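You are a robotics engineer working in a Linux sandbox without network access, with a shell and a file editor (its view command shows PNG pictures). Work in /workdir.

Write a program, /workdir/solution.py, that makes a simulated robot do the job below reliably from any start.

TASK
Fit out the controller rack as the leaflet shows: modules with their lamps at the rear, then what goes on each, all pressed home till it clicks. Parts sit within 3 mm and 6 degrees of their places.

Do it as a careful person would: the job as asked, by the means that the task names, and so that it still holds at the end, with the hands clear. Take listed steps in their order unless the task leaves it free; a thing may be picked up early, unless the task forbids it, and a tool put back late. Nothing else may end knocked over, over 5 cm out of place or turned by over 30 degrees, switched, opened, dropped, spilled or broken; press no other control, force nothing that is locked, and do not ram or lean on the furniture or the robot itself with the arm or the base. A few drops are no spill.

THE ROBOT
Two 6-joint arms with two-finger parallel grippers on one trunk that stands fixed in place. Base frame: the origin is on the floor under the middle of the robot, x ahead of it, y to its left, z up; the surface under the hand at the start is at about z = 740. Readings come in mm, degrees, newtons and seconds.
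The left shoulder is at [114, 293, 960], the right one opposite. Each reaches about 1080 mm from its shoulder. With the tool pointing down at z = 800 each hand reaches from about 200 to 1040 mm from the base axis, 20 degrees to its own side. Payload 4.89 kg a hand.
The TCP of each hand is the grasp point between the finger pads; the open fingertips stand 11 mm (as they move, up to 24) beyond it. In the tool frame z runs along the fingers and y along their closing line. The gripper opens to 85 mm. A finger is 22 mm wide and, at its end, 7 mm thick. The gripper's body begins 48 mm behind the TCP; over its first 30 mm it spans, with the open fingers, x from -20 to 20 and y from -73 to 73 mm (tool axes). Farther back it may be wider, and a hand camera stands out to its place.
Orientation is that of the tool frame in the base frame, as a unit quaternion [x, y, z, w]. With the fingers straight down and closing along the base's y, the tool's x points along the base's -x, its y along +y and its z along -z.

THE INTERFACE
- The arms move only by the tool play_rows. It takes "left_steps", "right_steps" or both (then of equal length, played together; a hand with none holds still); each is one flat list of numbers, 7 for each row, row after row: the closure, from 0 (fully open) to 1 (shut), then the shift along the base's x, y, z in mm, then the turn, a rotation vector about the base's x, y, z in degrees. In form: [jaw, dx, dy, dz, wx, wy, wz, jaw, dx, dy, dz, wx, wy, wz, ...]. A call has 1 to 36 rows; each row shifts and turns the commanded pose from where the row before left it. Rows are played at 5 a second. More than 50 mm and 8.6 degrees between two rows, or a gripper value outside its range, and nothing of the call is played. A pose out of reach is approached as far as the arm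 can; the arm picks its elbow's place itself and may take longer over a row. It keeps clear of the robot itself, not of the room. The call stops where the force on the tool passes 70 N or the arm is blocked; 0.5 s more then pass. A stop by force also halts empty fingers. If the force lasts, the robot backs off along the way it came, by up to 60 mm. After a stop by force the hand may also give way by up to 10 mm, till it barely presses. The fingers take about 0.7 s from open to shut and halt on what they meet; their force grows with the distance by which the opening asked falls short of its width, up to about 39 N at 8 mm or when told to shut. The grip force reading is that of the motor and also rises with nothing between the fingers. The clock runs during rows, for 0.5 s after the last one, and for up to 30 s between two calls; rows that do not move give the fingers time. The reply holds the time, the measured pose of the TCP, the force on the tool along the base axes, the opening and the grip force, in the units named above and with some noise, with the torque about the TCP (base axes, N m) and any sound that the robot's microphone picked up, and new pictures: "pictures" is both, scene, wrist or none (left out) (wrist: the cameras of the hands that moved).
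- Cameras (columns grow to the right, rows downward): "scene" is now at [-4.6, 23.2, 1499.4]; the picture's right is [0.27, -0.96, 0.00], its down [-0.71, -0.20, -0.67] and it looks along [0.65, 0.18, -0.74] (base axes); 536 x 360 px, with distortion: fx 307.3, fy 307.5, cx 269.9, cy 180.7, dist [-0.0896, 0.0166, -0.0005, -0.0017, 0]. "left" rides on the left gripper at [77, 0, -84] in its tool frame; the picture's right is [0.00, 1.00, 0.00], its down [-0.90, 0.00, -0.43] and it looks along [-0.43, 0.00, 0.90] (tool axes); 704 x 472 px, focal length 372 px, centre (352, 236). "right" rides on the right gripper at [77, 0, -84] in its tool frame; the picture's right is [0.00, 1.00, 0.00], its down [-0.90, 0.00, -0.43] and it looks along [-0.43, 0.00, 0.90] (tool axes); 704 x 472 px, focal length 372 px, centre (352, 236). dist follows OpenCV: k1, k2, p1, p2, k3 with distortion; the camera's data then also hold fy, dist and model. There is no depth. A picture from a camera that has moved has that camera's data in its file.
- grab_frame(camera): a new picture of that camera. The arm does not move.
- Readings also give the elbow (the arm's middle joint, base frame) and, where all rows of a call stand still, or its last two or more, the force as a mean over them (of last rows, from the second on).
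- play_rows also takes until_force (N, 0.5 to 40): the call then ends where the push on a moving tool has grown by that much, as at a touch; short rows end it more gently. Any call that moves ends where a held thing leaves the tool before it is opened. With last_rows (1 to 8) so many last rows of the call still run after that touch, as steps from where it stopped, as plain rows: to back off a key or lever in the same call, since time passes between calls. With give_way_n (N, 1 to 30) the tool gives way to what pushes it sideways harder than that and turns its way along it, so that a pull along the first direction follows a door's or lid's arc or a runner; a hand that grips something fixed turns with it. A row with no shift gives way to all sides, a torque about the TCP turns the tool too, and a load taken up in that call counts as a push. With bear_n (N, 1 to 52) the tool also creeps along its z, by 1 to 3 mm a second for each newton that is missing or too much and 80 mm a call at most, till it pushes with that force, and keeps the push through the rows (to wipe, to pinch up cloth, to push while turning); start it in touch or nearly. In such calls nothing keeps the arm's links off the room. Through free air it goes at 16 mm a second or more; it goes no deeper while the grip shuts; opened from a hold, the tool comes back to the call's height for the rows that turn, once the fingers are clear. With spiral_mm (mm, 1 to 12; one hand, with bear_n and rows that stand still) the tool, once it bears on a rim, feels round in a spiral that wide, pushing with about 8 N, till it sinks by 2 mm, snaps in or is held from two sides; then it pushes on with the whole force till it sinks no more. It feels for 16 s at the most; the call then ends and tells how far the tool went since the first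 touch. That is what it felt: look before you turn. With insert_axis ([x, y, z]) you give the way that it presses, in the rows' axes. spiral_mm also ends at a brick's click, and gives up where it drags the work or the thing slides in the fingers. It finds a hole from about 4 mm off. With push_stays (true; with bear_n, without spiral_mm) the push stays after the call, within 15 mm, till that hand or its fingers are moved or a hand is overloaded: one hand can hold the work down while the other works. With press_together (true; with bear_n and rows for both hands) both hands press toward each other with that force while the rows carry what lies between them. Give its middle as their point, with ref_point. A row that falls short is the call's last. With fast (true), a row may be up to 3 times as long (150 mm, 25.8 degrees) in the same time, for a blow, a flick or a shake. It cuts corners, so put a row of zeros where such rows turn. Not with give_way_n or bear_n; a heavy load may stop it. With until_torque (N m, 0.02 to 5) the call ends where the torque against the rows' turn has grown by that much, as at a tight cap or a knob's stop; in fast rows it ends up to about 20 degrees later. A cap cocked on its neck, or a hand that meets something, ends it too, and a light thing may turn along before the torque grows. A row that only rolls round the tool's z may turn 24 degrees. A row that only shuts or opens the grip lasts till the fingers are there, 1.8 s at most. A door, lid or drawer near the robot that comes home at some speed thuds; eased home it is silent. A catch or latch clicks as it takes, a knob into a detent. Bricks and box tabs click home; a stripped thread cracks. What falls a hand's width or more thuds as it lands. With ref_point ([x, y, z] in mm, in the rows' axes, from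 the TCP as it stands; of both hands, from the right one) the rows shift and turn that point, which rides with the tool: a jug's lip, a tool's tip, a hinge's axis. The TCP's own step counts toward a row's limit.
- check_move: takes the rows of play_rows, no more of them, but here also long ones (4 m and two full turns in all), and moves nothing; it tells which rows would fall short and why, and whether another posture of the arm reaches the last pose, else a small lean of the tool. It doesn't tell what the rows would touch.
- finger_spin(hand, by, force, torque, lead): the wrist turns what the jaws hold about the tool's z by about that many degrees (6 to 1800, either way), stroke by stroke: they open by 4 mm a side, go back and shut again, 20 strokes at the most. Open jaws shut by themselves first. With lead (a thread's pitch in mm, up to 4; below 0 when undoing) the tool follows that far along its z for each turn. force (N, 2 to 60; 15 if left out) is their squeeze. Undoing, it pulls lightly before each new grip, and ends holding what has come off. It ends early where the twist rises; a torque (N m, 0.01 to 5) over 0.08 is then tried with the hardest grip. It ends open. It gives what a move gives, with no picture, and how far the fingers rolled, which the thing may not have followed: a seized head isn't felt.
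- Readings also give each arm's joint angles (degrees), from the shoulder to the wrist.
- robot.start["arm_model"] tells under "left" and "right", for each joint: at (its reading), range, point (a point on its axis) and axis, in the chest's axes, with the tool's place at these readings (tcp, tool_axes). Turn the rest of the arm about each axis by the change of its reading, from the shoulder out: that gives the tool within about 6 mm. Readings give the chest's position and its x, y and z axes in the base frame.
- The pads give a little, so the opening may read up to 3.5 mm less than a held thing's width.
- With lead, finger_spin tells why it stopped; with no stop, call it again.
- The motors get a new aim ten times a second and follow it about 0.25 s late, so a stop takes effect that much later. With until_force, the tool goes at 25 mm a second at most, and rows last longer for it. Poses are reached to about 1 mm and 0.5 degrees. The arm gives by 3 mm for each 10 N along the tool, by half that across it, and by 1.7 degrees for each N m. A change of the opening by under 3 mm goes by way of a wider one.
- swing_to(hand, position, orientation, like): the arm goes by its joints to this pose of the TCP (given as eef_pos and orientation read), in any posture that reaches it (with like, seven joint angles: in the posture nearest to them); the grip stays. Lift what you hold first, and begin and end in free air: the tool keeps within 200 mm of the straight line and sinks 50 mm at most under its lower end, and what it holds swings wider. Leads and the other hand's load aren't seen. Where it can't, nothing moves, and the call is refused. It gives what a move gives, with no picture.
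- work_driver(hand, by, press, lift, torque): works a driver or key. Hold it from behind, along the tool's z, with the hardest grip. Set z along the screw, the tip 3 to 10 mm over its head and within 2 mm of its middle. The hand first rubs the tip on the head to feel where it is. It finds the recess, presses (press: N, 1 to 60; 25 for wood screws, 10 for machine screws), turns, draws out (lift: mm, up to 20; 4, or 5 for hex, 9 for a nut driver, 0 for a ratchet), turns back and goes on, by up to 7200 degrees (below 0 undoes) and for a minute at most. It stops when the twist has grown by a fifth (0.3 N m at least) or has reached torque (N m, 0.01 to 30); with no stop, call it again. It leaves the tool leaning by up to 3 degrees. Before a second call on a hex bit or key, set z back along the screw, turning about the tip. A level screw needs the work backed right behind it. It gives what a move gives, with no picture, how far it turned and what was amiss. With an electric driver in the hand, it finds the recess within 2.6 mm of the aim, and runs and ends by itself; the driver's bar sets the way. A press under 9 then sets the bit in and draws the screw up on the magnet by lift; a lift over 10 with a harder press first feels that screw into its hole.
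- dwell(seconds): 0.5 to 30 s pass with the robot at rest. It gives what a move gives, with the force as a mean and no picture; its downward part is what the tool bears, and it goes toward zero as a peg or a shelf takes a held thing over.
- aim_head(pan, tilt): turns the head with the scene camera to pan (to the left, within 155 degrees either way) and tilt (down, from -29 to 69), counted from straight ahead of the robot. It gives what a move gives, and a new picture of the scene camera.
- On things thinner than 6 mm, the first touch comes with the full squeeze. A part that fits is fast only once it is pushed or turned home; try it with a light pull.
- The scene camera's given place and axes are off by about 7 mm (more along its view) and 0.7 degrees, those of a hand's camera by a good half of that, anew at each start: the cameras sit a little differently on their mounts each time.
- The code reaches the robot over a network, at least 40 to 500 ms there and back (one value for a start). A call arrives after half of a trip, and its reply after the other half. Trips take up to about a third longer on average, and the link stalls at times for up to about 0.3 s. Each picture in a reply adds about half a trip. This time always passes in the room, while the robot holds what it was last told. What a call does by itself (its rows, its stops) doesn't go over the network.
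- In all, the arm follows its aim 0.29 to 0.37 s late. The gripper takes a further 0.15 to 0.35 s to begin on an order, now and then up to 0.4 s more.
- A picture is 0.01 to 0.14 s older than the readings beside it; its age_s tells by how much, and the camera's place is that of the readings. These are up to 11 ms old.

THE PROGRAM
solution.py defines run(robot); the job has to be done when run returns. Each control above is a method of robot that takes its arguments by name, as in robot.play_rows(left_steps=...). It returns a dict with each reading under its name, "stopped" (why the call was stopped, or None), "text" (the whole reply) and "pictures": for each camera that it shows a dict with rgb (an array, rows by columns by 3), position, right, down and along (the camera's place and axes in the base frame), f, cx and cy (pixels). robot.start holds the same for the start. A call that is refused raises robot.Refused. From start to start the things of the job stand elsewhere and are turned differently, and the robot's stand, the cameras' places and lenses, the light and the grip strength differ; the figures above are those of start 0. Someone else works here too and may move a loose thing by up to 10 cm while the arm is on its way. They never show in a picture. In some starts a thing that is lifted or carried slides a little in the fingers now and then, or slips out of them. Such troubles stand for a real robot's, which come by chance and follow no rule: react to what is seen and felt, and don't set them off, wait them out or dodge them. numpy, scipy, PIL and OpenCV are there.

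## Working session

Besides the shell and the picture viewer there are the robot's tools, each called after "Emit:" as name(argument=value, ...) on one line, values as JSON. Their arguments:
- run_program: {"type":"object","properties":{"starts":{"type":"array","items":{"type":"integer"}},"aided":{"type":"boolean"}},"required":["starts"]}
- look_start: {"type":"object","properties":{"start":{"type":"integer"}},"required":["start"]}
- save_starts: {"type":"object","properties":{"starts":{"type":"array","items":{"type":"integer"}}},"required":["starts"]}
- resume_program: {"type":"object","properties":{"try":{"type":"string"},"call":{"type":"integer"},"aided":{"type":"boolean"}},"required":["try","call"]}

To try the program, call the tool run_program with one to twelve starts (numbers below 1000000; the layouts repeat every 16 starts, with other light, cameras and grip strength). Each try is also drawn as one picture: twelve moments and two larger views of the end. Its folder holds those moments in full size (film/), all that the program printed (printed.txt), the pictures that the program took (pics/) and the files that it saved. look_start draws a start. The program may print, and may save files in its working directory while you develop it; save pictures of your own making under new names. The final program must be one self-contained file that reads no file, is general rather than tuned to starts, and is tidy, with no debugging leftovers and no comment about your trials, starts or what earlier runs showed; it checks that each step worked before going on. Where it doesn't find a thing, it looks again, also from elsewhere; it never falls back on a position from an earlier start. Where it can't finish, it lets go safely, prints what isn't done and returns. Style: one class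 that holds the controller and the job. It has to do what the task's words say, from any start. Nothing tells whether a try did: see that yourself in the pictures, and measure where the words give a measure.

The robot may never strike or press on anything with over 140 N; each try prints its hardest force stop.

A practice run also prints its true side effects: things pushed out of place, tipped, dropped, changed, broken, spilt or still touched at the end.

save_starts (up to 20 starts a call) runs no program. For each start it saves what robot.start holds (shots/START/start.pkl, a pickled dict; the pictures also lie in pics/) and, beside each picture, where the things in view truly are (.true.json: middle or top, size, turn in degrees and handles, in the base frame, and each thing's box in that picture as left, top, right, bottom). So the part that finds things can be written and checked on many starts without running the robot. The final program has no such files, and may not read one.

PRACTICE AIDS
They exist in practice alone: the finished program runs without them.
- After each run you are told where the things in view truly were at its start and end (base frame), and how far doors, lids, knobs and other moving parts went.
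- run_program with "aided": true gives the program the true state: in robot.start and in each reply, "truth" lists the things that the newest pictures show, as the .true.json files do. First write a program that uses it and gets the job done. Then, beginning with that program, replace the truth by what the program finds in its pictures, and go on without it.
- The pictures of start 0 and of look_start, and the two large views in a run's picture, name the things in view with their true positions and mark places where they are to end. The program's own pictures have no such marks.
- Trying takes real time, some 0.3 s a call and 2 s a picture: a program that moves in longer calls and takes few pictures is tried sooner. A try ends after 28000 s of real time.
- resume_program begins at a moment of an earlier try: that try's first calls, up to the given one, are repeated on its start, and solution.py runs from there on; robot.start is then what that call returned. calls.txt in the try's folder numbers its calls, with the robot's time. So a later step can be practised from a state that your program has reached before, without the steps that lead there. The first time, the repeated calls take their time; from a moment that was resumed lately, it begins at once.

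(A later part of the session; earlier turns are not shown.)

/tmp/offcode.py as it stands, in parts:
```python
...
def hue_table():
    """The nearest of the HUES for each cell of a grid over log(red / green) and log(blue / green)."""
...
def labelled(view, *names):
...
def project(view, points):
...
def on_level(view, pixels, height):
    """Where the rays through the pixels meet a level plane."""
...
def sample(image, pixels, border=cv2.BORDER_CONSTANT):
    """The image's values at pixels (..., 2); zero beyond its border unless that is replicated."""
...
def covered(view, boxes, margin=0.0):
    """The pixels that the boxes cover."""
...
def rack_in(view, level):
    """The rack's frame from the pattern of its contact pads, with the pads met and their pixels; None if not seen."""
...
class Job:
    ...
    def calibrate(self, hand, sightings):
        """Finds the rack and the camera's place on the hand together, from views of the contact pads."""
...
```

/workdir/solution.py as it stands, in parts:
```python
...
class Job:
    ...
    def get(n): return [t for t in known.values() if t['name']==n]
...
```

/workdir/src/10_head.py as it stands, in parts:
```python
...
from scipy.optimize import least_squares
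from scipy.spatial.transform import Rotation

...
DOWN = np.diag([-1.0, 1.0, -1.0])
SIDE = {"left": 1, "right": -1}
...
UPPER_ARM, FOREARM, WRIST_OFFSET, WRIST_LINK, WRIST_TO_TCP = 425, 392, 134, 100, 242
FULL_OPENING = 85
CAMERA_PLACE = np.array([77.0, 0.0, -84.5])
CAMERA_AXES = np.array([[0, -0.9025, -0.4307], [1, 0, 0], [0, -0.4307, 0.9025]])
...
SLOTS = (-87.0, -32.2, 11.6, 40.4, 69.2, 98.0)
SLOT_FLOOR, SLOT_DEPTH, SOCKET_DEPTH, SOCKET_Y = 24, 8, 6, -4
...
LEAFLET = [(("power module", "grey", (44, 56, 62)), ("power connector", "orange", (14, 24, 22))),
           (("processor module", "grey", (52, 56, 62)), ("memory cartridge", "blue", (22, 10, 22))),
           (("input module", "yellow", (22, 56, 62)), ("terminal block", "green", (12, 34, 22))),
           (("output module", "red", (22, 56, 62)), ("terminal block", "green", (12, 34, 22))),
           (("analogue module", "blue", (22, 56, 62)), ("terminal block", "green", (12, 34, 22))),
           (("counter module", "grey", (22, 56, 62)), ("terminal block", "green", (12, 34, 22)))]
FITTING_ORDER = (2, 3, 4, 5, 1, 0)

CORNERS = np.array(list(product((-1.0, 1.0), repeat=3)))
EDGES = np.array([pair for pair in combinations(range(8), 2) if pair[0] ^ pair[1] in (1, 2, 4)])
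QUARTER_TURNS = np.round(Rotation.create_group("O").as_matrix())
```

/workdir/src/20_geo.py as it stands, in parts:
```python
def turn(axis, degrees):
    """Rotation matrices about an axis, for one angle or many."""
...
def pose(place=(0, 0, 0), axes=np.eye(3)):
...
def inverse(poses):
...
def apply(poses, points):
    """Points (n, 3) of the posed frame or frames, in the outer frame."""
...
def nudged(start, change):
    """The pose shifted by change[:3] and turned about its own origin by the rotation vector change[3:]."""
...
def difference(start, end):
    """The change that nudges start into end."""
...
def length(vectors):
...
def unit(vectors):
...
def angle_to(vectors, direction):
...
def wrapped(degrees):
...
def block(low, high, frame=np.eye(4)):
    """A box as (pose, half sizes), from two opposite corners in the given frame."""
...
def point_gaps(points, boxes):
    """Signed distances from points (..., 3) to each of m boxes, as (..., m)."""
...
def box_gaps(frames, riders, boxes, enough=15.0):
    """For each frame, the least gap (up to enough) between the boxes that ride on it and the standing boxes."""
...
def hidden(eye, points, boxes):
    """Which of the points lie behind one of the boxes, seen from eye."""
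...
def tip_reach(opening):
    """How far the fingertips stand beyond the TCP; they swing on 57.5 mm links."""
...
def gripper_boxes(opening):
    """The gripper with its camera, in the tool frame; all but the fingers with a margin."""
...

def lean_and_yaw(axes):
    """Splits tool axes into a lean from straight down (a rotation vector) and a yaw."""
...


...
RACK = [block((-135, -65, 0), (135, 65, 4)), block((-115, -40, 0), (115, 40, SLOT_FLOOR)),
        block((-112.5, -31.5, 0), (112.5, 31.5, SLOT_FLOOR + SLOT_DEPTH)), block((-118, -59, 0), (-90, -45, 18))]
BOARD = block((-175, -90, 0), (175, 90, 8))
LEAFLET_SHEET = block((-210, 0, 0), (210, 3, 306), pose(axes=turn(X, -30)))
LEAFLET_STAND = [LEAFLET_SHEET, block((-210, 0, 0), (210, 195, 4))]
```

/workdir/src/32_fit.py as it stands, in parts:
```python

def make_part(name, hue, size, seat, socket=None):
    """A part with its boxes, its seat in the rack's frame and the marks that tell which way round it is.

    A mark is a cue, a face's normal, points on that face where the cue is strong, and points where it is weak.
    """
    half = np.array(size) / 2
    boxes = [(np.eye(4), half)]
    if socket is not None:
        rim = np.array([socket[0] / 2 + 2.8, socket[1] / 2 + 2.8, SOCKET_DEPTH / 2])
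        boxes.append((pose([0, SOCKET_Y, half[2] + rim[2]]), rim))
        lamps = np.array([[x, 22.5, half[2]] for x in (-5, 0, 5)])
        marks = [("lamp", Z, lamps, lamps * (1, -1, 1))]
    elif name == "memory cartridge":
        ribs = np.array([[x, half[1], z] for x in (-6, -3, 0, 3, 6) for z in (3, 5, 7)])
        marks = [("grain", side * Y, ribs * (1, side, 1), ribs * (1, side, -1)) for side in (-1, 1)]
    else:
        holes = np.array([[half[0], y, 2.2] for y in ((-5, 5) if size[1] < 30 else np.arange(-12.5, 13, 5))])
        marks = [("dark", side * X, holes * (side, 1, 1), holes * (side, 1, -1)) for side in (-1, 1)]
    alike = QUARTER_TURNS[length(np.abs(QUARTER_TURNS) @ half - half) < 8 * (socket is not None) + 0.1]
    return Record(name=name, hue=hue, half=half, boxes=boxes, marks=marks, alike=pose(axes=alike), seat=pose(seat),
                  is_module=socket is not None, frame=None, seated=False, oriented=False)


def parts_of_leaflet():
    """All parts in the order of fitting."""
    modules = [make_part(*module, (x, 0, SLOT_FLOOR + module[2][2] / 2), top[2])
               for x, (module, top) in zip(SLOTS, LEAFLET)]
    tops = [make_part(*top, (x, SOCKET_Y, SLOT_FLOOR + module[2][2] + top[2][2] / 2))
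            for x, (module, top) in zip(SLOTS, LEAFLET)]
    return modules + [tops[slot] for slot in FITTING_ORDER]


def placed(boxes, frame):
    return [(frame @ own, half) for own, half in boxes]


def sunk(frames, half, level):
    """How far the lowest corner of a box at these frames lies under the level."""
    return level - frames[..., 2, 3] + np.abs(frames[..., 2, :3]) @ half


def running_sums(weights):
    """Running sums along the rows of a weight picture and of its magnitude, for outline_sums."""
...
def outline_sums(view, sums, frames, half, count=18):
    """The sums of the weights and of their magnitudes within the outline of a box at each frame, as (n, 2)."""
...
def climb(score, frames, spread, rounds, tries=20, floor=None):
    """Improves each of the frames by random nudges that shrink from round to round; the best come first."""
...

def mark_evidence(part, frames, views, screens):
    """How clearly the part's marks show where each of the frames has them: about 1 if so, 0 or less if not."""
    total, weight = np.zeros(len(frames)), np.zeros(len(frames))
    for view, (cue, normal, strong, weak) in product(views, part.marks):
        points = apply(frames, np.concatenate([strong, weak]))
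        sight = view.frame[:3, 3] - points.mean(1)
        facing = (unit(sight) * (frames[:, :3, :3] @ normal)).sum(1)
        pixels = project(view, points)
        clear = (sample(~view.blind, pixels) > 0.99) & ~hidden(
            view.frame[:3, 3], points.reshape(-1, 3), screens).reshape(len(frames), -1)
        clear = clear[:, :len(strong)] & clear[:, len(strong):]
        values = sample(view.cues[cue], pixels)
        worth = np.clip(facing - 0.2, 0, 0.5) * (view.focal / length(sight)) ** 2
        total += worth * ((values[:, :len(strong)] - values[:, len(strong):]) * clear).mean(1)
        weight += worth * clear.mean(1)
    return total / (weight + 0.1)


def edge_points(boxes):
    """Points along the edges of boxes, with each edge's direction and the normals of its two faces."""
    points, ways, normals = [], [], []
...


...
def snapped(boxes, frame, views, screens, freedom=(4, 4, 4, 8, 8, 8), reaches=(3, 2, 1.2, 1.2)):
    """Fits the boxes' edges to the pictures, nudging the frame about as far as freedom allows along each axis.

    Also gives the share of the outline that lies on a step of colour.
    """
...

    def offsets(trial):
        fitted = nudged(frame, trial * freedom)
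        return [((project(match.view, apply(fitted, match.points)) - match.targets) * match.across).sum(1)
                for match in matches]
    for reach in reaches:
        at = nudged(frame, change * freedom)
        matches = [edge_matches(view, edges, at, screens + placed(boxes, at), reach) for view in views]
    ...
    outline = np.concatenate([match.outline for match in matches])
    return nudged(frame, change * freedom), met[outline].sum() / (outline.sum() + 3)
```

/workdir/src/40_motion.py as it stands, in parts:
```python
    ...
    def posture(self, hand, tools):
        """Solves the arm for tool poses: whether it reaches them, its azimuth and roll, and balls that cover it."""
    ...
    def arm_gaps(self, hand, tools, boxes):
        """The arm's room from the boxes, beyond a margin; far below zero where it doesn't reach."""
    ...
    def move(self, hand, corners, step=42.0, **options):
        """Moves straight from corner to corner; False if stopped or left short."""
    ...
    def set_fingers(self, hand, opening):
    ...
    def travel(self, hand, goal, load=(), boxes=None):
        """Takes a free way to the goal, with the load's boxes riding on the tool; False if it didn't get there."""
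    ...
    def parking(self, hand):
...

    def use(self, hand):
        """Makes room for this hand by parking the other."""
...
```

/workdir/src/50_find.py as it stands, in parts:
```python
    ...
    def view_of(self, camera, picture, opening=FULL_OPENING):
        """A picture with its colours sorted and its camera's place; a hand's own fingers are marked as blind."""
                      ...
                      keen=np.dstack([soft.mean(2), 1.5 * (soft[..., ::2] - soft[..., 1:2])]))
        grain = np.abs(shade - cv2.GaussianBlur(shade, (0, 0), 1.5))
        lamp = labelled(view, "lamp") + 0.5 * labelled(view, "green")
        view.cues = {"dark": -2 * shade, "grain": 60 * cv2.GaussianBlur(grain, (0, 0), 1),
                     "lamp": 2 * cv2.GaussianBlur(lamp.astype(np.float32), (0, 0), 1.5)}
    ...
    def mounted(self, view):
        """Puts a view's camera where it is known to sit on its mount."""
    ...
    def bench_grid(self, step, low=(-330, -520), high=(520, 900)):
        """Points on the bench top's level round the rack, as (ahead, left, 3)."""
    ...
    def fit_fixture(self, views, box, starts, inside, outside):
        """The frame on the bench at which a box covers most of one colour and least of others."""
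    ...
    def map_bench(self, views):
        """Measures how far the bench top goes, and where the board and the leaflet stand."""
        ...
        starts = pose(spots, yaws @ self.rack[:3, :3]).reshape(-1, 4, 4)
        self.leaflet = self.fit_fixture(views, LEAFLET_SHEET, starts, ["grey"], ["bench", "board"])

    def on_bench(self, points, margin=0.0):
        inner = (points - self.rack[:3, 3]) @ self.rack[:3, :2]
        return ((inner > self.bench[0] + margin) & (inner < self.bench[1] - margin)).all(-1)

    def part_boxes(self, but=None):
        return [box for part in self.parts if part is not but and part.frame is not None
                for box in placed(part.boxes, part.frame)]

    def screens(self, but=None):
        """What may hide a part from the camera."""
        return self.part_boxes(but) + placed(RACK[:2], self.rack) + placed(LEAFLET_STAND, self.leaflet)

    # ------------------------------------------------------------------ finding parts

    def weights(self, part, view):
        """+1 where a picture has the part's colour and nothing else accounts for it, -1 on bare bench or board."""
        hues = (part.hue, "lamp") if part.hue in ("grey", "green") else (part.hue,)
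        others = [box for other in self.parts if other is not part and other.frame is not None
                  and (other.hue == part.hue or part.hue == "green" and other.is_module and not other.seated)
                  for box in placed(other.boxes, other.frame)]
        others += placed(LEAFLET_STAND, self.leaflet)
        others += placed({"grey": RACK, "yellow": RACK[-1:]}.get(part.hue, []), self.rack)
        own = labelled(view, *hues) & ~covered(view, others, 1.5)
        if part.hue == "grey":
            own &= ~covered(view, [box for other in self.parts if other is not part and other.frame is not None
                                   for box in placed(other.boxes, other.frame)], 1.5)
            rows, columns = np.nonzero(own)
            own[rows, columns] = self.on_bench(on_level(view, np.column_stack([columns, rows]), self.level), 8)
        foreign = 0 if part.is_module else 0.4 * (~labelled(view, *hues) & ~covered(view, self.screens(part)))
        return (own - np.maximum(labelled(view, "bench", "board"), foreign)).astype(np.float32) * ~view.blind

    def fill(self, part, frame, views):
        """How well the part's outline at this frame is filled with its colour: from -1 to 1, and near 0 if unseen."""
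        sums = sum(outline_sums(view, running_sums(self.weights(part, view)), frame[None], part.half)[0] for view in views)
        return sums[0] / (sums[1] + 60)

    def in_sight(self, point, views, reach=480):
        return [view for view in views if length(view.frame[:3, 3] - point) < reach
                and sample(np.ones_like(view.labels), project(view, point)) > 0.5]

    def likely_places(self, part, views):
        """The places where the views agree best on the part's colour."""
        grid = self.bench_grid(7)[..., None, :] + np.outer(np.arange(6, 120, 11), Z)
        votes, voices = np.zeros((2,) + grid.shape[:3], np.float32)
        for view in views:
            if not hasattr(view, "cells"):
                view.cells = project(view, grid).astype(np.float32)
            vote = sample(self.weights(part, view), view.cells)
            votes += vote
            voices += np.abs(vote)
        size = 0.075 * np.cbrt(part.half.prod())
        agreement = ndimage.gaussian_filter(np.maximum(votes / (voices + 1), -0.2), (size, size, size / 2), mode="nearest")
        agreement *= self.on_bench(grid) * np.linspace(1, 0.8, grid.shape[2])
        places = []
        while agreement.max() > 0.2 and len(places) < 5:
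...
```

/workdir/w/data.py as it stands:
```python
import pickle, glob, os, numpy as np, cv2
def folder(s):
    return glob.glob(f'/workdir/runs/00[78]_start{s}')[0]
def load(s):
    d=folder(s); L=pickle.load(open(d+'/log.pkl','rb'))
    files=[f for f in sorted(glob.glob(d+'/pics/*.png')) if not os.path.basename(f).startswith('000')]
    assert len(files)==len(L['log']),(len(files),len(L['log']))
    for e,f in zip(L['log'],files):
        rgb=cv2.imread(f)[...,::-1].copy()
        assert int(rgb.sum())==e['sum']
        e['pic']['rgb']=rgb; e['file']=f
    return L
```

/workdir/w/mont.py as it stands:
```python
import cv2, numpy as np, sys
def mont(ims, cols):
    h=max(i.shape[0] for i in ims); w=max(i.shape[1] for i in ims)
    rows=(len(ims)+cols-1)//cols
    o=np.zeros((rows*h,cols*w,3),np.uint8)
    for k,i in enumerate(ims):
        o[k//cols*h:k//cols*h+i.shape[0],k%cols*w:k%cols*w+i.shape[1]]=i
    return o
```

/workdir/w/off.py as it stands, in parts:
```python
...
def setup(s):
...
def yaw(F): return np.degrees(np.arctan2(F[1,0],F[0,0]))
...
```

```bash
cd /workdir/w; cat > t6.py <<'EOF'
from off import *
for s in range(16):
    L,j,V,st=setup(s); r=[t for t in L['truth'] if t['name']=='controller rack'][0]['centre']
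    a=(j.racks['left'].copy(),j.mounts['left'].copy())
    sg=[(v,rack_in(v,740)) for v in V if v.camera=='left']; sg=[x for x in sg if x[1]]
    j.calibrate('left',sg)
    print(s,len(sg),(a[0][:3,3]-[r[0],r[1],740]).round(1),'%.2f'%yaw(a[0]),a[1].round(1),'->',(j.rack[:3,3]-[r[0],r[1],740]).round(1),'%.2f'%yaw(j.rack),j.mounts['left'].round(1),' R %.2f'%yaw(j.racks['right']))
EOF
python t6.py
```

```text
0 5 [-0.2 -0.3  0.6] -89.89 [ 2.   2.  -1.6  0.   0.4  0.   0.5] -> [-0.2 -0.3  0.5] -90.09 [ 2.1  2.1 -1.6  0.   0.3  0.2  0.6]  R -89.86
1 5 [-0.1  0.6 -0.4] -89.67 [ 1.4 -0.5 -4.1 -0.2 -0.  -0.1  0.2] -> [-0.1  0.7 -0.5] -89.95 [ 2.2 -0.4 -3.8 -0.2 -0.2  0.2 -0.1]  R -90.04
2 5 [ 0.2 -0.8 -0.1] -89.99 [ 1.  -0.6  1.3  0.2  0.3 -0.4  0.3] -> [ 0.2 -0.8 -0.1] -89.93 [ 1.2 -0.7  1.5  0.2  0.2 -0.5 -0. ]  R -90.04
3 5 [-0.1  0.4 -0.3] -89.88 [-1.8 -0.6  6.8 -0.3 -0.5 -0.2  0. ] -> [-0.1  0.4 -0.3] -89.88 [-1.7 -0.6  6.9 -0.3 -0.5 -0.2 -0.2]  R -90.19
4 5 [-0.3 -0.5  0.2] -89.52 [ 0.1  0.2  7.   0.2  0.1 -0.4  0.3] -> [-0.3 -0.4  0.1] -89.90 [ 0.4  0.4  7.1  0.2  0.  -0.1  0.3]  R -89.89
5 5 [ 0.1  0.3 -0.4] -89.65 [ 1.1  1.8 13.   0.2  0.7 -0.1  0.8] -> [ 0.1  0.3 -0.4] -89.82 [ 1.8  2.1 13.4  0.3  0.5 -0.   0.1]  R -89.81
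6 5 [-0.4  0.2 -0.3] -90.04 [ 3.7 -0.2 -3.4  0.4 -0.  -0.4  0.4] -> [-0.4  0.2 -0.3] -89.99 [ 3.8 -0.2 -3.3  0.5 -0.1 -0.5  0.1]  R -89.90
7 5 [0.4 0.6 0.6] -89.78 [ 2.5  1.1  5.4  0.5  0.  -0.1  0.5] -> [0.4 0.6 0.5] -89.88 [ 2.9  1.2  5.7  0.5 -0.1 -0.   0.1]  R -89.89
8 5 [-0.5 -0.8 -0.8] -89.96 [ 1.3  1.2 11.2  0.2 -0.1 -0.1  0. ] -> [-0.5 -0.8 -0.8] -89.98 [ 1.1  1.2 11.2  0.2 -0.  -0.1  0.1]  R -89.92
9 4 [0.8 0.5 0.5] -89.62 [-0.7  2.1  4.8 -0.2  0.6 -0.2  0.3] -> [0.7 0.7 0.1] -90.11 [ 1.2  2.4  5.6 -0.1  0.2  0.2 -0.6]  R -90.08
10 5 [-1.  -0.1  0.2] -89.85 [-1.6  0.9 -0.7 -0.1  0.   0.2  0.3] -> [-0.9 -0.   0.2] -89.98 [-1.7  0.9 -0.8 -0.1  0.1  0.3  0.4]  R -90.21
11 5 [-0.6  0.7  0.4] -89.81 [ 0.7 -1.   0.9 -0.4 -0.1 -0.7  0.4] -> [-0.6  0.7  0.3] -89.95 [ 1.4 -0.9  1.3 -0.4 -0.3 -0.6 -0.2]  R -90.07
12 5 [ 0.3 -0.3 -0. ] -89.93 [-0.1  4.8 -2.3  0.4  0.   0.1  0.3] -> [ 0.3 -0.3 -0. ] -89.99 [-0.6  4.9 -2.5  0.4  0.1  0.2  0.7]  R -89.92
13 5 [ 0.8 -0.2 -0.1] -89.88 [-2.8 -1.6 -4.3  0.1  0.1  0.2  0.3] -> [ 0.8 -0.2 -0.1] -90.01 [-2.7 -1.6 -4.3  0.1  0.1  0.4  0.3]  R -90.10
14 5 [-0.4  0.5  0.1] -90.00 [-1.6 -1.   8.5  0.1 -0.  -0.1  0.5] -> [-0.4  0.5  0.1] -89.96 [-1.5 -1.   8.5  0.  -0.1 -0.1  0.3]  R -90.22
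15 5 [-0.6  0.3  0.1] -90.02 [ 1.3  3.4  2.   0.3  0.7 -0.1  0.4] -> [-0.6  0.3  0.1] -89.97 [ 1.3  3.4  2.   0.3  0.7 -0.1  0.3]  R -90.12
```

```bash
cd /workdir; python - <<'EOF'
s=open('src/32_fit.py').read()
a=s.index('def make_part'); b=s.index('def placed')
s=s[:a]+'''def make_part(name, hue, size, seat, socket=None):
    """A part with its boxes, its seat in the rack's frame and the marks that tell which way round it is.

    A mark is a cue, a face's normal, and three rows of points on that face: the cue is strong only on the first.
    """
    half, is_module = np.array(size) / 2, socket is not None
    boxes = [(np.eye(4), half)]
    if is_module:
        rim = np.array([socket[0] / 2 + 2.8, socket[1] / 2 + 2.8, SOCKET_DEPTH / 2])
        boxes.append((pose([0, SOCKET_Y, half[2] + rim[2]]), rim))
        marks = [("lamp", Z, np.array([[[x, y, half[2]] for x in (-5, 0, 5)] for y in (22.5, 12, -22.5)]))]
    elif name == "memory cartridge":
        ribs = np.array([[[x, half[1], z * side] for x in (-5, -2, 2, 5) for z in (2, 3.5, 5, 6.5)] for side in (1, -1, -1)])
        marks = [("grain", side * Y, ribs * (1, side, 1)) for side in (-1, 1)]
    else:
        wires = (-5, 5) if name == "power connector" else np.arange(-12.5, 13, 5)
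        holes = np.array([[[half[0], y, z] for y in wires] for z in (2.2, -2.4, 6.8)])
        marks = [("dark", side * X, holes * (side, 1, 1)) for side in (-1, 1)]
    alike = QUARTER_TURNS[length(np.abs(QUARTER_TURNS) @ half - half) < (8 if is_module else 2)]
    return Record(name=name, hue=hue, half=half, is_module=is_module, boxes=boxes, marks=marks, alike=pose(axes=alike),
                  seat=pose(seat), grasps=grasps_of(half, is_module), frame=None, oriented=False, seated=False)


def parts_of_leaflet():
    """All parts in the order of fitting."""
    modules = [make_part(*module, (x, 0, SLOT_FLOOR + module[2][2] / 2), top[2])
               for x, (module, top) in zip(SLOTS, LEAFLET)]
    tops = [make_part(*top, (x, SOCKET_Y, SLOT_FLOOR + module[2][2] + top[2][2] / 2))
            for x, (module, top) in zip(SLOTS, LEAFLET)]
    return modules + [tops[slot] for slot in FITTING_ORDER]


def grasps_of(half, is_module):
    """Ways to hold a box: tool poses in its frame, the axis and width gripped, and a cost for a poor hold."""
    pad = np.array([[x, 0, -z] for x in np.linspace(-10, 10, 11) for z in np.arange(0.5, 38)])
    good_area, aside, step = (620, 12, 7.5) if is_module else (260, 5, 2.0)
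    grasps = []
    for axis, side, angle in product(range(3), (-1, 1), range(0, 360, 15)):
        closing = side * np.eye(3)[axis]
        along = turn(closing, angle) @ (Y if axis == 2 else -Z)
        axes, extent = np.column_stack([np.cross(closing, along), closing, along]), np.abs(along) @ half
        socket = SOCKET_DEPTH * (is_module and axis == 2)
        width = 2 * half[axis] + socket
        for offset, bite in product((-aside, 0, aside), np.arange(7, min(1.6 * extent, 38), step)):
            tip = axes @ (offset, 0, bite - extent)
            touch = tip + pad @ axes.T
            touch = touch[(np.abs(touch) < half).all(1)]
            if 2 * len(touch) > 0.22 * good_area:
                cost = max(good_area / 2 / len(touch), 1) + length(touch.mean(0)) / length(half) + abs(offset) / aside / 4
                grasps.append((pose(tip - tip_reach(width) * along + socket / 2 * Z, axes), axis, width, cost))
    return Record(**dict(zip(("tools", "axes", "widths", "costs"), map(np.array, zip(*grasps)))))


'''+s[b:]
a=s.index('def mark_evidence'); b=s.index('def edge_points')
s=s[:a]+'''def mark_evidence(part, frames, views, screens):
    """How clearly the part's marks show where each of the frames has them: about 1 if so, 0 or less if not."""
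    total, weight = np.zeros((2, len(frames)))
    for view, (cue, normal, rows) in product(views, part.marks):
        points, eye = apply(frames, rows.reshape(-1, 3)), view.frame[:3, 3]
        sight, pixels = eye - points.mean(1), project(view, points).reshape(len(frames), 3, -1, 2)
        clear = (sample(~view.blind, pixels) > 0.99) & ~hidden(eye, points.reshape(-1, 3), screens).reshape(pixels.shape[:-1])
        values, clear = sample(view.cues[cue], pixels), clear.all(1)
        facing = (unit(sight) * (frames[:, :3, :3] @ normal)).sum(1)
        worth = np.clip(facing - 0.2, 0, 0.6) * (view.focal / length(sight)) ** 2
        if cue == "grain":
            worth *= facing * view.focal / length(sight) > 0.85
        total += worth * ((values[:, 0] - values[:, 1:].mean(1)) * clear).mean(1)
        weight += worth * clear.mean(1)
    return total / (weight + 0.1)


'''+s[b:]
s=s.replace('''along each axis.

    Also''','''along its own axes.

    Also''')
s=s.replace('''    def offsets(trial):
        fitted = nudged(frame, trial * freedom)
''','''    def moved(trial):
        return frame @ nudged(np.eye(4), trial * freedom)

    def offsets(trial):
        fitted = moved(trial)
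''').replace("at = nudged(frame, change * freedom)","at = moved(change)").replace("return nudged(frame, change * freedom), met","return moved(change), met")
open('src/32_fit.py','w').write(s)

s=open('src/50_find.py').read()
s=s.replace('''cv2.GaussianBlur(shade, (0, 0), 1.5))''','''cv2.GaussianBlur(shade, (0, 0), 1.0))''').replace('''"grain": 60 * cv2.GaussianBlur(grain, (0, 0), 1),''','''"grain": 100 * grain,''')
s=s.replace('''        self.leaflet = self.fit_fixture(views, LEAFLET_SHEET, starts, ["grey"], ["bench", "board"])
''','''        self.leaflet = self.fit_fixture(views, LEAFLET_SHEET, starts, ["grey"], ["bench", "board"])
        near = [view for view in views if view.camera in SIDE]
        self.leaflet = snapped([LEAFLET_SHEET], self.leaflet, near, [], (10, 10, 0, 0, 0, 3), (10, 6, 3))[0]

    def map_clutter(self, views):
        """Notes where the bench top is seen to be bare, and where something unknown lies on it."""
        grid = self.bench_grid(8).reshape(-1, 3) + 4 * Z
        known = self.screens() + placed([BOARD], self.board)
        grown = [(frame, half + 5) for frame, half in known]
        bare, sights = np.zeros((2, len(grid)))
        for view in views:
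            pixels = project(view, grid)
            seen = sample(~view.blind & ~covered(view, grown), pixels) * (length(grid - view.frame[:3, 3]) < 600)
            bare += seen * sample(labelled(view, "bench"), pixels)
            sights += seen
        self.bare = grid[(sights > 0.9) & (bare > 0.7 * sights)] - 4 * Z
        self.clutter = grid[(sights > 0.9) & (bare < 0.35 * sights) & self.on_bench(grid, 12)] - 4 * Z
''')
a=s.index('    def weights(')
s=s[:a]+'''    def weights(self, part, view):
        """+1 where a picture has the part's colour and nothing else accounts for it, -1 on bare bench or board."""
        others = [other for other in self.parts if other is not part and other.frame is not None]
        rivals = [other for other in others if part.hue in ("grey", other.hue) or part.hue == "green" and not other.seated]
        known = [box for other in rivals for box in placed(other.boxes, other.frame)] + placed(LEAFLET_STAND, self.leaflet)
        known += placed({"grey": RACK, "yellow": RACK[-1:]}.get(part.hue, []), self.rack)
        hued = labelled(view, part.hue, "lamp") if part.hue in ("grey", "green") else labelled(view, part.hue)
        own, bare = hued & ~covered(view, known, 1.5), labelled(view, "bench", "board")
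        if part.hue == "grey":
            rows, columns = np.nonzero(own)
            own[rows, columns] = self.on_bench(on_level(view, np.column_stack([columns, rows]), self.level), 8)
        foreign = 0 if part.is_module else 0.4 * (~hued & ~covered(view, self.screens(part)))
        return (own - np.maximum(bare, foreign)).astype(np.float32) * ~view.blind

    def fill(self, part, frame, views):
        """How well the outline at this frame is filled with the part's colour (-1 to 1), and the share of it that tells."""
        colour = seen = area = 0
        for view in views:
            outline = covered(view, [(frame, part.half - 1)])
            weights = self.weights(part, view)[outline]
            corners = np.clip(project(view, apply(frame, CORNERS * (part.half - 1))), -2e4, 2e4).astype(np.float32)
            colour, seen = colour + weights.sum(), seen + np.abs(weights).sum()
            area += cv2.contourArea(cv2.convexHull(corners))
        return colour / (seen + 1), seen / (area + 1)

    def in_sight(self, point, views, most=6):
        """The nearest views that have the point in their picture."""
        showing = [view for view in views if length(view.frame[:3, 3] - point) < 560
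                   and (np.abs(project(view, point) - view.centre) < view.centre).all()]
        return sorted(showing, key=lambda view: length(view.frame[:3, 3] - point))[:most]

    def likely_places(self, part, views):
        """The places where the views agree best on the part's colour."""
        grid = self.bench_grid(7)[..., None, :] + np.outer(np.arange(6, 120, 11), Z)
        votes, voices = np.zeros((2,) + grid.shape[:3], np.float32)
        for view in views:
            if not hasattr(view, "cells"):
                view.cells = project(view, grid).astype(np.float32)
            vote = sample(self.weights(part, view), view.cells)
            votes += vote
            voices += np.abs(vote)
        size = 0.075 * np.cbrt(part.half.prod())
        agreement = ndimage.gaussian_filter(np.maximum(votes / (voices + 1), -0.2), (size, size, size / 2), mode="nearest")
        agreement *= self.on_bench(grid) * np.linspace(1, 0.8, grid.shape[2])
        places = []
        while agreement.max() > 0.2 and len(places) < 5:
            places.append(grid[np.unravel_index(agreement.argmax(), agreement.shape)])
            agreement[length((grid - places[-1]) * (1, 1, 0.5)) < length(part.half) + 8] = 0
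        return places

    def fit_part(self, part, views, place, known=None):
        """The part's frame near a place, the quality of the fit, and how clearly its marks show."""
        views = self.in_sight(place, views)
        if not views:
            return Record(frame=None, quality=0, evidence=0)
        sums, screens = [running_sums(self.weights(part, view)) for view in views], self.screens(part)
        floor, size = (part.half, self.level - 0.5), length(part.half)

        def score(frames):
            return sum(outline_sums(view, table, frames, part.half)[:, 0] for view, table in zip(views, sums))

        def refined(frame):
            variants = snapped(part.boxes[:1], frame, views, screens)[0] @ part.alike
            evidence = mark_evidence(part, variants, views, screens)
            likely = np.argsort(-evidence, kind="stable")[:4 if part.is_module else 1]
            frame, support = max((snapped(part.boxes, variants[index], views, screens) for index in likely
                                  if evidence[index] > evidence.max() - 0.3), key=lambda fit: fit[1])
            fill, seen = self.fill(part, frame, views)
            quality = min(support, fill + 0.25 if seen > 0.1 else 1) * (sunk(frame, *floor) < 4)
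            return Record(frame=frame, quality=quality, evidence=mark_evidence(part, frame[None], views, screens)[0])

        best = Record(frame=None, quality=0, evidence=0) if known is None else refined(known)
        if best.quality < 0.8:
            resting = turn(Z, np.arange(0, 180, 15))[:, None] @ [np.eye(3), turn(X, 90), turn(Y, 90)]
            axes = np.concatenate([resting.reshape(-1, 3, 3), Rotation.random(40, random_state=0).as_matrix()])
            starts = pose(place + np.concatenate([[0 * Z], 0.2 * size * CORNERS])[:, None], axes).reshape(-1, 4, 4)
            starts[:, 2, 3] += np.maximum(sunk(starts, *floor), 0)
            starts = climb(score, starts[np.argsort(-score(starts))[:40]], [0.2 * size] * 3 + [14] * 3, 5, 12, floor)
            found = climb(score, starts[:8], [0.1 * size] * 3 + [8] * 3, 9, 24, floor)[0]
            best = max(best, refined(found), key=lambda fit: fit.quality)
        return best

    def adopt(self, part, fit):
        """Takes over a fit if it is good enough; otherwise the part's place is unknown."""
        part.frame, part.oriented = fit.frame if fit.quality > 0.55 else None, fit.evidence > 0.3
        return part.frame is not None

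    def detect(self, views):
        """Looks in the views for the parts whose places aren't known, the big ones first."""
        for part in sorted(self.missing(), key=lambda part: -part.half.prod()):
            best = Record(frame=None, quality=0, evidence=0)
            for place in self.likely_places(part, views):
                best = max(best, self.fit_part(part, views, place), key=lambda fit: fit.quality)
                if best.quality > 0.8:
                    break
            self.adopt(part, best)

    def missing(self):
        return [part for part in self.parts if part.frame is None and part is not self.held]

    def loose(self):
        return [part for part in self.parts if part.frame is not None and not part.seated]

    def review(self, views):
        """Forgets the loose parts that the views show to be gone from their places; False if there were any."""
        gone = []
        for part in self.loose():
            fill, seen = self.fill(part, part.frame, self.in_sight(part.frame[:3, 3], views))
            if seen > 0.3 and fill < 0.25:
                gone.append(part)
        for part in gone:
            self.lose(part)
        return not gone

    def lose(self, part, near=None):
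        self.trouble = part.frame[:3, 3] if near is None else near
        part.frame, part.seated = None, False
'''
open('src/50_find.py','w').write(s)
EOF
cat > src/60_look.py <<'EOF'

    # ------------------------------------------------------------------ looking

    def obstacles(self, but=None):
        """The bench, the wall at its left end, the fixtures, the parts, and a layer where a missing part may stand."""
        (left, near), (right, far) = self.bench
        boxes = placed([block((left, near, -80), (right, far, 0)), block((left - 200, -1200, -700), (left, far, 1200))]
                       + RACK, self.rack) + placed(LEAFLET_STAND, self.leaflet) + placed([BOARD], self.board)
        if any(part is not but and part not in self.given_up for part in self.missing()):
            boxes.append(self.low_air())
        return boxes + self.part_boxes(but)

    def low_air(self):
        return block((*self.bench[0], 0), (*self.bench[1], PART_HEIGHT), self.rack)

    def picture(self):
        picture = self.robot.grab_frame(camera=self.hand)["pictures"][self.hand]
        return self.view_of(self.hand, picture, self.width(self.hand))

    def rise(self):
        """Goes straight up till the fingers are above everything that may stand on the bench."""
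        tool = self.tool(self.hand)
        lowest = min(apply(tool @ frame, CORNERS * half)[:, 2].min() for frame, half in gripper_boxes(self.width(self.hand)))
        if lowest < self.level + PART_HEIGHT + 12:
            self.move(self.hand, [pose((self.level + PART_HEIGHT + 15 - lowest) * Z) @ tool])

    def look_at(self, point, distance, heading, slant, hands=SIDE, part=None):
        """A view of a point, as near as may be to the heading and the slant from straight down; None if there is none."""
        headings, slants, extras = np.array(list(product(range(-180, 180, 15), (0, 13, 26, 38, 50), (0, 40, 100)))).T
        axes = turn(Z, heading + headings) @ turn(Y, CAMERA_SLANT - slants) @ DOWN
        eyes = point - (distance + extras)[:, None] * (axes @ CAMERA_AXES[:, 2])
        tools = pose(eyes - axes @ CAMERA_PLACE, axes)
        costs = np.abs(headings) / 2 + np.abs(slants - slant) + extras / 3
        if part is not None:
            spots, screens = apply(part.frame, 0.8 * CORNERS * part.half), self.screens(part)
            costs += [150 * hidden(eye, spots, screens).mean() for eye in eyes]
        choices = []
        for hand in hands:
            boxes = self.obstacles() + [self.low_air()] + self.parked_arm(hand)
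            room = self.gaps(hand, tools, gripper_boxes(FULL_OPENING), boxes)
            choices += [(cost + 25 * (hand != self.hand) + 25 * (hand == "right"), index, hand)
                        for index, cost in enumerate(costs) if room[index] > 12]
        for _, index, hand in sorted(choices)[:4]:
            self.use(hand)
            self.rise()
            if self.width(hand) < FULL_OPENING - 3:
                self.set_fingers(hand, FULL_OPENING)
            if self.travel(hand, tools[index], boxes=self.obstacles() + [self.low_air()]):
                return self.picture()
        return None

    def views_of(self, wishes, **options):
        views = [self.look_at(*wish, **options) for wish in wishes]
        return [view for view in views if view is not None]

    def on_rack(self, ahead, left, up=0):
        return apply(self.rack, [[-left, ahead, up]])[0]

    def find_rack(self):
        """Looks over the bench from high up till the rack shows, and maps what stands round it."""
        views = [self.view_of(camera, picture) for camera, picture in self.robot.start["pictures"].items()]
        self.move("left", [self.parking("left")])
        for ahead, left in product((540, 400, 680), (-100, -380, 0)):
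            self.move("right", [pose([ahead, left, self.level + 320], DOWN)])
            view = self.picture()
            seen = rack_in(view, self.level)
            if seen is not None:
                self.rack, self.heading = seen.rack, np.degrees(np.arctan2(seen.rack[1, 1], seen.rack[0, 1]))
                self.overview = [view, self.view_of("scene", self.robot.aim_head(pan=20, tilt=45)["pictures"]["scene"])]
                self.overview += [view for view in views if view.camera == "scene"]
                self.map_bench(self.overview)
                return True
        return False

    def calibrate_hand(self, hand):
        """Views the contact pads from several sides, till the rack and the hand's camera are both pinned down."""
        views, sightings = [], []
        for turned in (0, 25):
            views += self.views_of([(self.on_rack(10, left, SLOT_FLOOR), distance, self.heading + heading + turned, slant)
                                    for left, distance, heading, slant in RACK_VIEWS], hands=[hand])
            sightings = [(view, rack_in(view, self.level)) for view in views]
            sightings = [sighting for sighting in sightings if sighting[1] is not None]
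            if len(sightings) >= 5 and self.calibrate(hand, sightings):
                break
        self.overview += views
        for view in self.overview:
            self.mounted(view)
        return hand in self.racks

    def survey(self, first=False):
        """Looks for the missing parts: round the last trouble, then all over the bench, then from other sides."""
        rounds = [[(self.on_rack(ahead, left), 330, self.heading + heading + turned, slant + steeper)
                   for ahead, left, heading, slant in spots]
                  for spots, turned, steeper in [(PARTS_SIDE, 0, 0), (PARTS_SIDE, 100, 20), (OTHER_SIDE, 0, 0)]]
        if not first:
            spot = np.array([*self.trouble[:2], self.level + 25])
            rounds.insert(0, [(spot, 300, self.heading + heading, slant) for heading, slant in [(60, 38), (0, 13), (-70, 38)]])
        views = []
        for wishes in rounds:
            views += self.views_of(wishes)
            if first:
                self.map_bench(views + self.overview)
            self.review(views)
            self.detect(views)
            if all(part in self.given_up for part in self.missing()):
                break
        self.given_up = self.missing()
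        if first:
            self.map_clutter(views + [view for view in self.overview if view.camera in SIDE])

    def examine(self, part):
        """Views a part closely till it is clear how it lies; False if it or a neighbour isn't where it was."""
        views, place = [], part.frame[:3, 3]
        face = part.frame[:3, :3] @ part.marks[0][1]
        facing = np.degrees(np.arctan2(face[1], face[0])) if abs(face[2]) < 0.7 else self.heading + 20
        facing = self.heading + wrapped(2 * (facing - self.heading)) / 2
        aside = -1 if facing > self.heading else 1
        for heading, slant in [(0, 50), (70 * aside, 26), (180, 50), (-70 * aside, 38), (25, 38), (125 * aside, 50)]:
            views += self.views_of([(place, 200 + part.half[2], facing + heading, slant)], part=part)
            if len(views) >= 2:
                if not self.review(views):
                    return False
                if not self.adopt(part, self.fit_part(part, views, place, part.frame)):
                    self.lose(part, place)
                    return False
                if part.oriented:
                    break
        return True
EOF
cat > src/70_plan.py <<'EOF'

    # ------------------------------------------------------------------ planning

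    def seats(self, part, hand):
        """The part's seat as this hand has measured it; the small parts fit either way round."""
        return self.racks[hand] @ part.seat @ pose(axes=turn(Z, [0] if part.is_module else [0, 180]))

    def surroundings(self, hand, part, place):
        """The obstacles to working on a part at a place, with the clutter near it."""
        away = length((self.clutter - place)[:, :2])
        cells = self.clutter[(away < 80) & (point_gaps(self.clutter, [(part.frame, part.half)])[:, 0] > 6)]
        clutter = [(pose(cell + 5 * Z), np.array([3.5, 3.5, 6])) for cell in cells]
        return self.obstacles(part) + clutter + self.parked_arm(hand)

    def access(self, hand, part, frames, chosen, boxes, plays=(8, 4.5, 2.5)):
        """The cost of reaching in with each chosen grasp to the part at each frame, and the best opening for it."""
        tools = (frames[:, None] @ part.grasps.tools[chosen]).reshape(-1, 4, 4)
        widths = np.tile(part.grasps.widths[chosen], len(frames))
        tilts = angle_to(tools[:, :3, 2], -Z)
        costs, openings = np.full(len(tools), np.inf), np.zeros(len(tools))
        for width in np.unique(widths):
            which = np.nonzero((widths == width) & (tilts < 63))[0]
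            for back in (0, APPROACH):
                which = which[self.arm_gaps(hand, tools[which] @ pose(-back * Z), boxes) > 0]
            shut = box_gaps(tools[which], gripper_boxes(width), boxes, 6.0)
            which, shut = which[shut > 0.8], shut[shut > 0.8]
            for play in plays:
                opening = min(width + 2 * play, FULL_OPENING)
                room = np.minimum(shut, box_gaps(tools[which], swept_boxes(opening), boxes, 6.0))
                cost = 2 / np.maximum(room, 0.01) + 4 / play + (tilts[which] / 35) ** 2
                better = (room > 0.8) & (cost < costs[which])
                costs[which[better]], openings[which[better]] = cost[better], opening
        return costs.reshape(len(frames), -1), openings.reshape(len(frames), -1)

    def best_move(self, hand, part, chosen, picks, targets):
        """The cheapest grasp and target among those given, as a plan; its cost is infinite if none will do."""
        usable = np.isfinite(picks[0][0])
        chosen, costs, openings = chosen[usable], picks[0][0][usable], picks[1][0][usable]
        if not len(chosen):
            return Record(cost=np.inf)
        boxes = self.surroundings(hand, part, targets[0, :3, 3])
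        drops, releases = self.access(hand, part, targets, chosen, boxes, (5, 2.5))
        totals = drops + costs + part.grasps.costs[chosen]
        target, grasp = np.unravel_index(totals.argmin(), totals.shape)
        return Record(cost=totals.min(), hand=hand, part=part, target=targets[target], grasp=part.grasps.tools[chosen[grasp]],
                      axis=part.grasps.axes[chosen[grasp]], width=part.grasps.widths[chosen[grasp]],
                      opening=openings[grasp], release=releases[target, grasp], home=False)

    def plan_fitting(self, part, frame):
        """How to take the part from this frame straight to its seat, or None."""
        askew = angle_to(part.grasps.tools[:, :3, 2], -Z)
        chosen, plans = np.nonzero(askew < 31)[0], []
        for hand in self.racks:
            seats = self.seats(part, hand)
            others = [box for other in self.loose() if other is not part for box in placed(other.boxes, other.frame)]
            if box_gaps(seats[0] @ pose(np.outer([0, 30, 60], Z)), part.boxes, others).min() > 3:
                picks = self.access(hand, part, frame[None], chosen, self.surroundings(hand, part, frame[:3, 3]))
                plans.append(self.best_move(hand, part, chosen, picks, seats))
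                plans[-1].cost += 0.3 * (hand != self.hand)
                plans[-1].home = True
        plan = min(plans, key=lambda plan: plan.cost, default=Record(cost=np.inf))
        return plan if np.isfinite(plan.cost) else None

    def free_spots(self, part, count=5):
        """Bare places on the bench with room all round, the roomiest and nearest to the rack's front first."""
        boxes = self.part_boxes(part) + placed(RACK, self.rack) + placed(LEAFLET_STAND, self.leaflet)
        spots = self.bare[self.on_bench(self.bare, 85)]
        room = point_gaps(spots, boxes + placed([BOARD], self.board)).min(1)
        ring = cKDTree(self.bare).query_ball_point(spots, 45, return_length=True)
        costs = length(spots - self.on_rack(-150, 100)) - 5 * np.minimum(room, 95)
        costs[(room < 45) | (ring < 0.9 * ring.max())] = np.inf
        for _ in range(count):
            if np.isfinite(costs.min()):
                yield spots[costs.argmin()]
                costs[length(spots - spots[costs.argmin()]) < 70] = np.inf

    def plan_setting_down(self, part, upright, for_fitting=False):
        """How to set the part down in the open, upright or else on a side; None if it can't be done."""
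        ups = [np.eye(3)] if upright else [turn(X, 90), turn(X, -90), turn(Y, 90), turn(Y, -90)]
        ups = [up for up in ups if upright or np.abs(up[2]) @ part.half < part.half.min() + 5]
        chosen, picks = np.arange(len(part.grasps.tools)), {}
        for hand in self.racks:
            costs, openings = self.access(hand, part, part.frame[None], chosen,
                                          self.surroundings(hand, part, part.frame[:3, 3]))
            order = np.argsort(costs[0] + part.grasps.costs)
            ways = np.round(part.grasps.tools[order, :3, :3].reshape(-1, 9), 2) + 0.0
            few = order[pick_first(ways, 3)]
            picks[hand] = few, (costs[:, few], openings[:, few])
        for spot in self.free_spots(part):
            plans = []
            for hand, up, yaw in product(self.racks, ups, range(0, 360, 30)):
                target = pose(spot + np.abs(up[2]) @ part.half * Z, turn(Z, self.heading + yaw) @ up)
                plans.append(self.best_move(hand, part, *picks[hand], target[None]))
            for plan in sorted(plans, key=lambda plan: plan.cost)[:6]:
                if np.isfinite(plan.cost) and (not for_fitting or self.plan_fitting(part, plan.target)):
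                    return plan
        return None

    def plan(self, part):
        """The next move for a part: into its seat, else to where it can be taken up better, else a neighbour aside."""
        plan = self.plan_fitting(part, part.frame) if part.oriented else None
        plan = plan or self.plan_setting_down(part, upright=True, for_fitting=True)
        if plan is not None:
            return plan
        near = [part.frame, self.rack @ part.seat]
        gaps = [(box_gaps(np.array(near), part.boxes, placed(other.boxes, other.frame), 70.0).min(), index)
                for index, other in enumerate(self.parts) if other in self.loose() and other is not part]
        upside_down = part.frame[2, 2] < -0.5
        for other in [part] * int(upside_down) + [self.parts[index] for gap, index in sorted(gaps) if gap < 70] + [part]:
            plan = other is not part and self.plan_setting_down(other, upright=True)
            plan = plan or self.plan_setting_down(other, upright=False)
            if plan:
                return plan
        return None
EOF
cat > src/80_act.py <<'EOF'

    # ------------------------------------------------------------------ handling

    def holds(self, plan):
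        return -4.5 < self.width(plan.hand) - plan.width < 2.5

    def withdraw(self, opening):
        """Opens the fingers, backs off along them and rises."""
        self.set_fingers(self.hand, opening)
        self.held = None
        self.move(self.hand, [self.tool(self.hand) @ pose(-APPROACH * Z)])
        self.rise()

    def pick(self, plan):
        """Takes hold of the part and lifts it; False, with the hand empty and clear, if that fails."""
        hand, part = plan.hand, plan.part
        self.use(hand)
        self.set_fingers(hand, plan.opening)
        if not self.travel(hand, part.frame @ plan.grasp @ pose(-APPROACH * Z)):
            return False
        view = self.picture()
        if not self.review([view]):
            return False
        frame, support = snapped(part.boxes, part.frame, [view], self.screens(part), (0.5,) * 6)
        if support < 0.45:
            return False
        tool = self.tool(hand) @ inverse(view.tool) @ frame @ plan.grasp
        if self.move(hand, [tool @ pose(-APPROACH * Z), tool], until_force=7):
            self.set_fingers(hand, 0)
            if self.holds(plan):
                self.held, part.frame, plan.grip = part, None, inverse(plan.grasp)
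                return True
        self.withdraw(plan.opening)
        self.lose(part)
        return False

    def check_grip(self, plan):
        """Measures in a picture how the part sits in the fingers; False if it can't be made out."""
        part, view = plan.part, self.picture()
        pinched = np.arange(3) == plan.axis
        freedom = np.concatenate([np.where(pinched, 0.15, 3), np.where(pinched, 6, 0.25)])
        start, screens = view.tool @ plan.grip, self.screens()
        frame, support = snapped(part.boxes, start, [view], screens, freedom)
        if support < 0.75:
            slides = np.zeros((27, 6))
            slides[:, np.concatenate([~pinched, pinched])] = list(product((-4, 0, 4), (-4, 0, 4), (-9, 0, 9)))
            fits = [snapped(part.boxes, start @ nudged(np.eye(4), slide), [view], screens, freedom) for slide in slides]
            frame, support = max(fits, key=lambda fit: fit[1])
        if support > 0.5:
            plan.grip = inverse(view.tool) @ frame
        plan.seen = inverse(self.tool(plan.hand)) @ view.tool @ plan.grip
        return support > 0.5

    def bring(self, plan, height):
        """Carries the part till it hangs this high over its target; False if it was lost or didn't get there."""
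        hand, load = plan.hand, placed(plan.part.boxes, plan.grip)
        arrived = self.move(hand, [pose(22 * Z) @ self.tool(hand)]) and self.holds(plan)
        arrived = arrived and self.travel(hand, pose(height * Z) @ plan.target @ inverse(plan.grip), load)
        return arrived and self.holds(plan)

    def lower(self, plan, height):
        """Lines the part up and brings it down to this height over its target."""
        hand, goal = plan.hand, pose(height * Z) @ plan.target @ inverse(plan.seen)
        over = pose(max(self.tool(hand)[2, 3] - goal[2, 3], 0) * Z) @ goal
        arrived = self.move(hand, [over]) and self.move(hand, [goal], until_force=6)
        for _ in range(2):
            miss = difference(self.tool(hand), goal)
            if arrived and (length(miss[:2]) > 0.35 or length(miss[3:]) > 0.4):
                arrived = self.move(hand, [goal])
        return arrived and self.holds(plan)

    def push(self, distance, force):
        """Presses down till the force is reached; True if a click was heard."""
        self.heard = ""
        self.play(self.hand, [[0, 0, -1.5, 0, 0, 0]] * int(distance / 1.5 + 1), until_force=force)
        return "snap" in self.heard or "click" in self.heard

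    def ease(self):
        """Lifts the tool by as much as the arm gives under its push."""
        self.play(self.hand, [[0, 0, max(self.reply[f"{self.hand}_force"][2] - 2, 0) * 0.33, 0, 0, 0], np.zeros(6)])

    def insert(self, plan):
        """Presses the held part into its seat; True if it clicked home."""
        hand, depth = plan.hand, SLOT_DEPTH if plan.part.is_module else SOCKET_DEPTH
        for attempt in range(4):
            if not (self.check_grip(plan) or attempt) or not self.lower(plan, depth + 2.5):
                if not self.holds(plan):
                    return False
            elif self.press_in(plan, depth, feel=attempt > 0):
                return True
            if not self.holds(plan):
                return False
            self.move(hand, [pose((depth + 20 - self.above_target(plan)) * Z) @ self.tool(hand)])
        return False

    def above_target(self, plan):
        return (self.tool(plan.hand) @ plan.seen)[2, 3] - plan.target[2, 3]

    def press_in(self, plan, depth, feel):
        if feel:
            self.heard = ""
            self.play(plan.hand, np.zeros((6, 6)), bear_n=26, spiral_mm=4, insert_axis=[0, 0, -1])
            if "snap" in self.heard:
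                return True
        elif self.push(depth + 14, 24):
            return True
        return self.holds(plan) and self.above_target(plan) < depth - 3 and self.push(8, 16)

    def set_down(self, plan):
        """Stands the held part on the bench."""
        self.check_grip(plan)
        if self.lower(plan, 2.5):
            self.push(7, 3)
        return self.holds(plan) and self.above_target(plan) < 3

    def transfer(self, plan):
        """Takes a part to the plan's target, and notes where it is afterward or that it has to be looked for."""
        hand, part = plan.hand, plan.part
        if not self.pick(plan):
            return
        hover = (SLOT_DEPTH + 64 if part.is_module else SOCKET_DEPTH + 24) if plan.home else 20
        done = self.bring(plan, hover) and (self.insert(plan) if plan.home else self.set_down(plan))
        if done:
            self.ease()
            part.frame, part.seated = plan.target, plan.home
            self.withdraw(plan.release)
            return
        if self.holds(plan):
            self.put_away(plan)
        self.held = None
        self.lose(part, self.tool(hand)[:3, 3])
        self.rise()

    def put_away(self, plan):
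        """Stands a part that couldn't be delivered on a free spot, or failing that on whatever lies under it."""
        hand, part = plan.hand, plan.part
        for spot in self.free_spots(part):
            frame = self.tool(hand) @ plan.grip
            plan.target = pose(spot + np.abs(frame[2, :3]) @ part.half * Z, frame[:3, :3])
            if not self.holds(plan) or self.bring(plan, 15):
                break
        if self.holds(plan):
            self.play(hand, [[0, 0, -5, 0, 0, 0]] * 36, until_force=3)
            self.withdraw(min(plan.width + 12, FULL_OPENING))

    # ------------------------------------------------------------------ the job

    def fit_out(self, part):
        """Gets one part into its seat, by way of the bench where it has to be turned or handed over."""
        for _ in range(14):
            if any(other not in self.given_up for other in self.missing()):
                self.survey()
            if part.seated or part.frame is None:
                return
            if self.examine(part):
                plan = self.plan(part)
                if plan is None:
                    return
                if plan.part is part or self.examine(plan.part):
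                    self.transfer(plan)

    def work(self):
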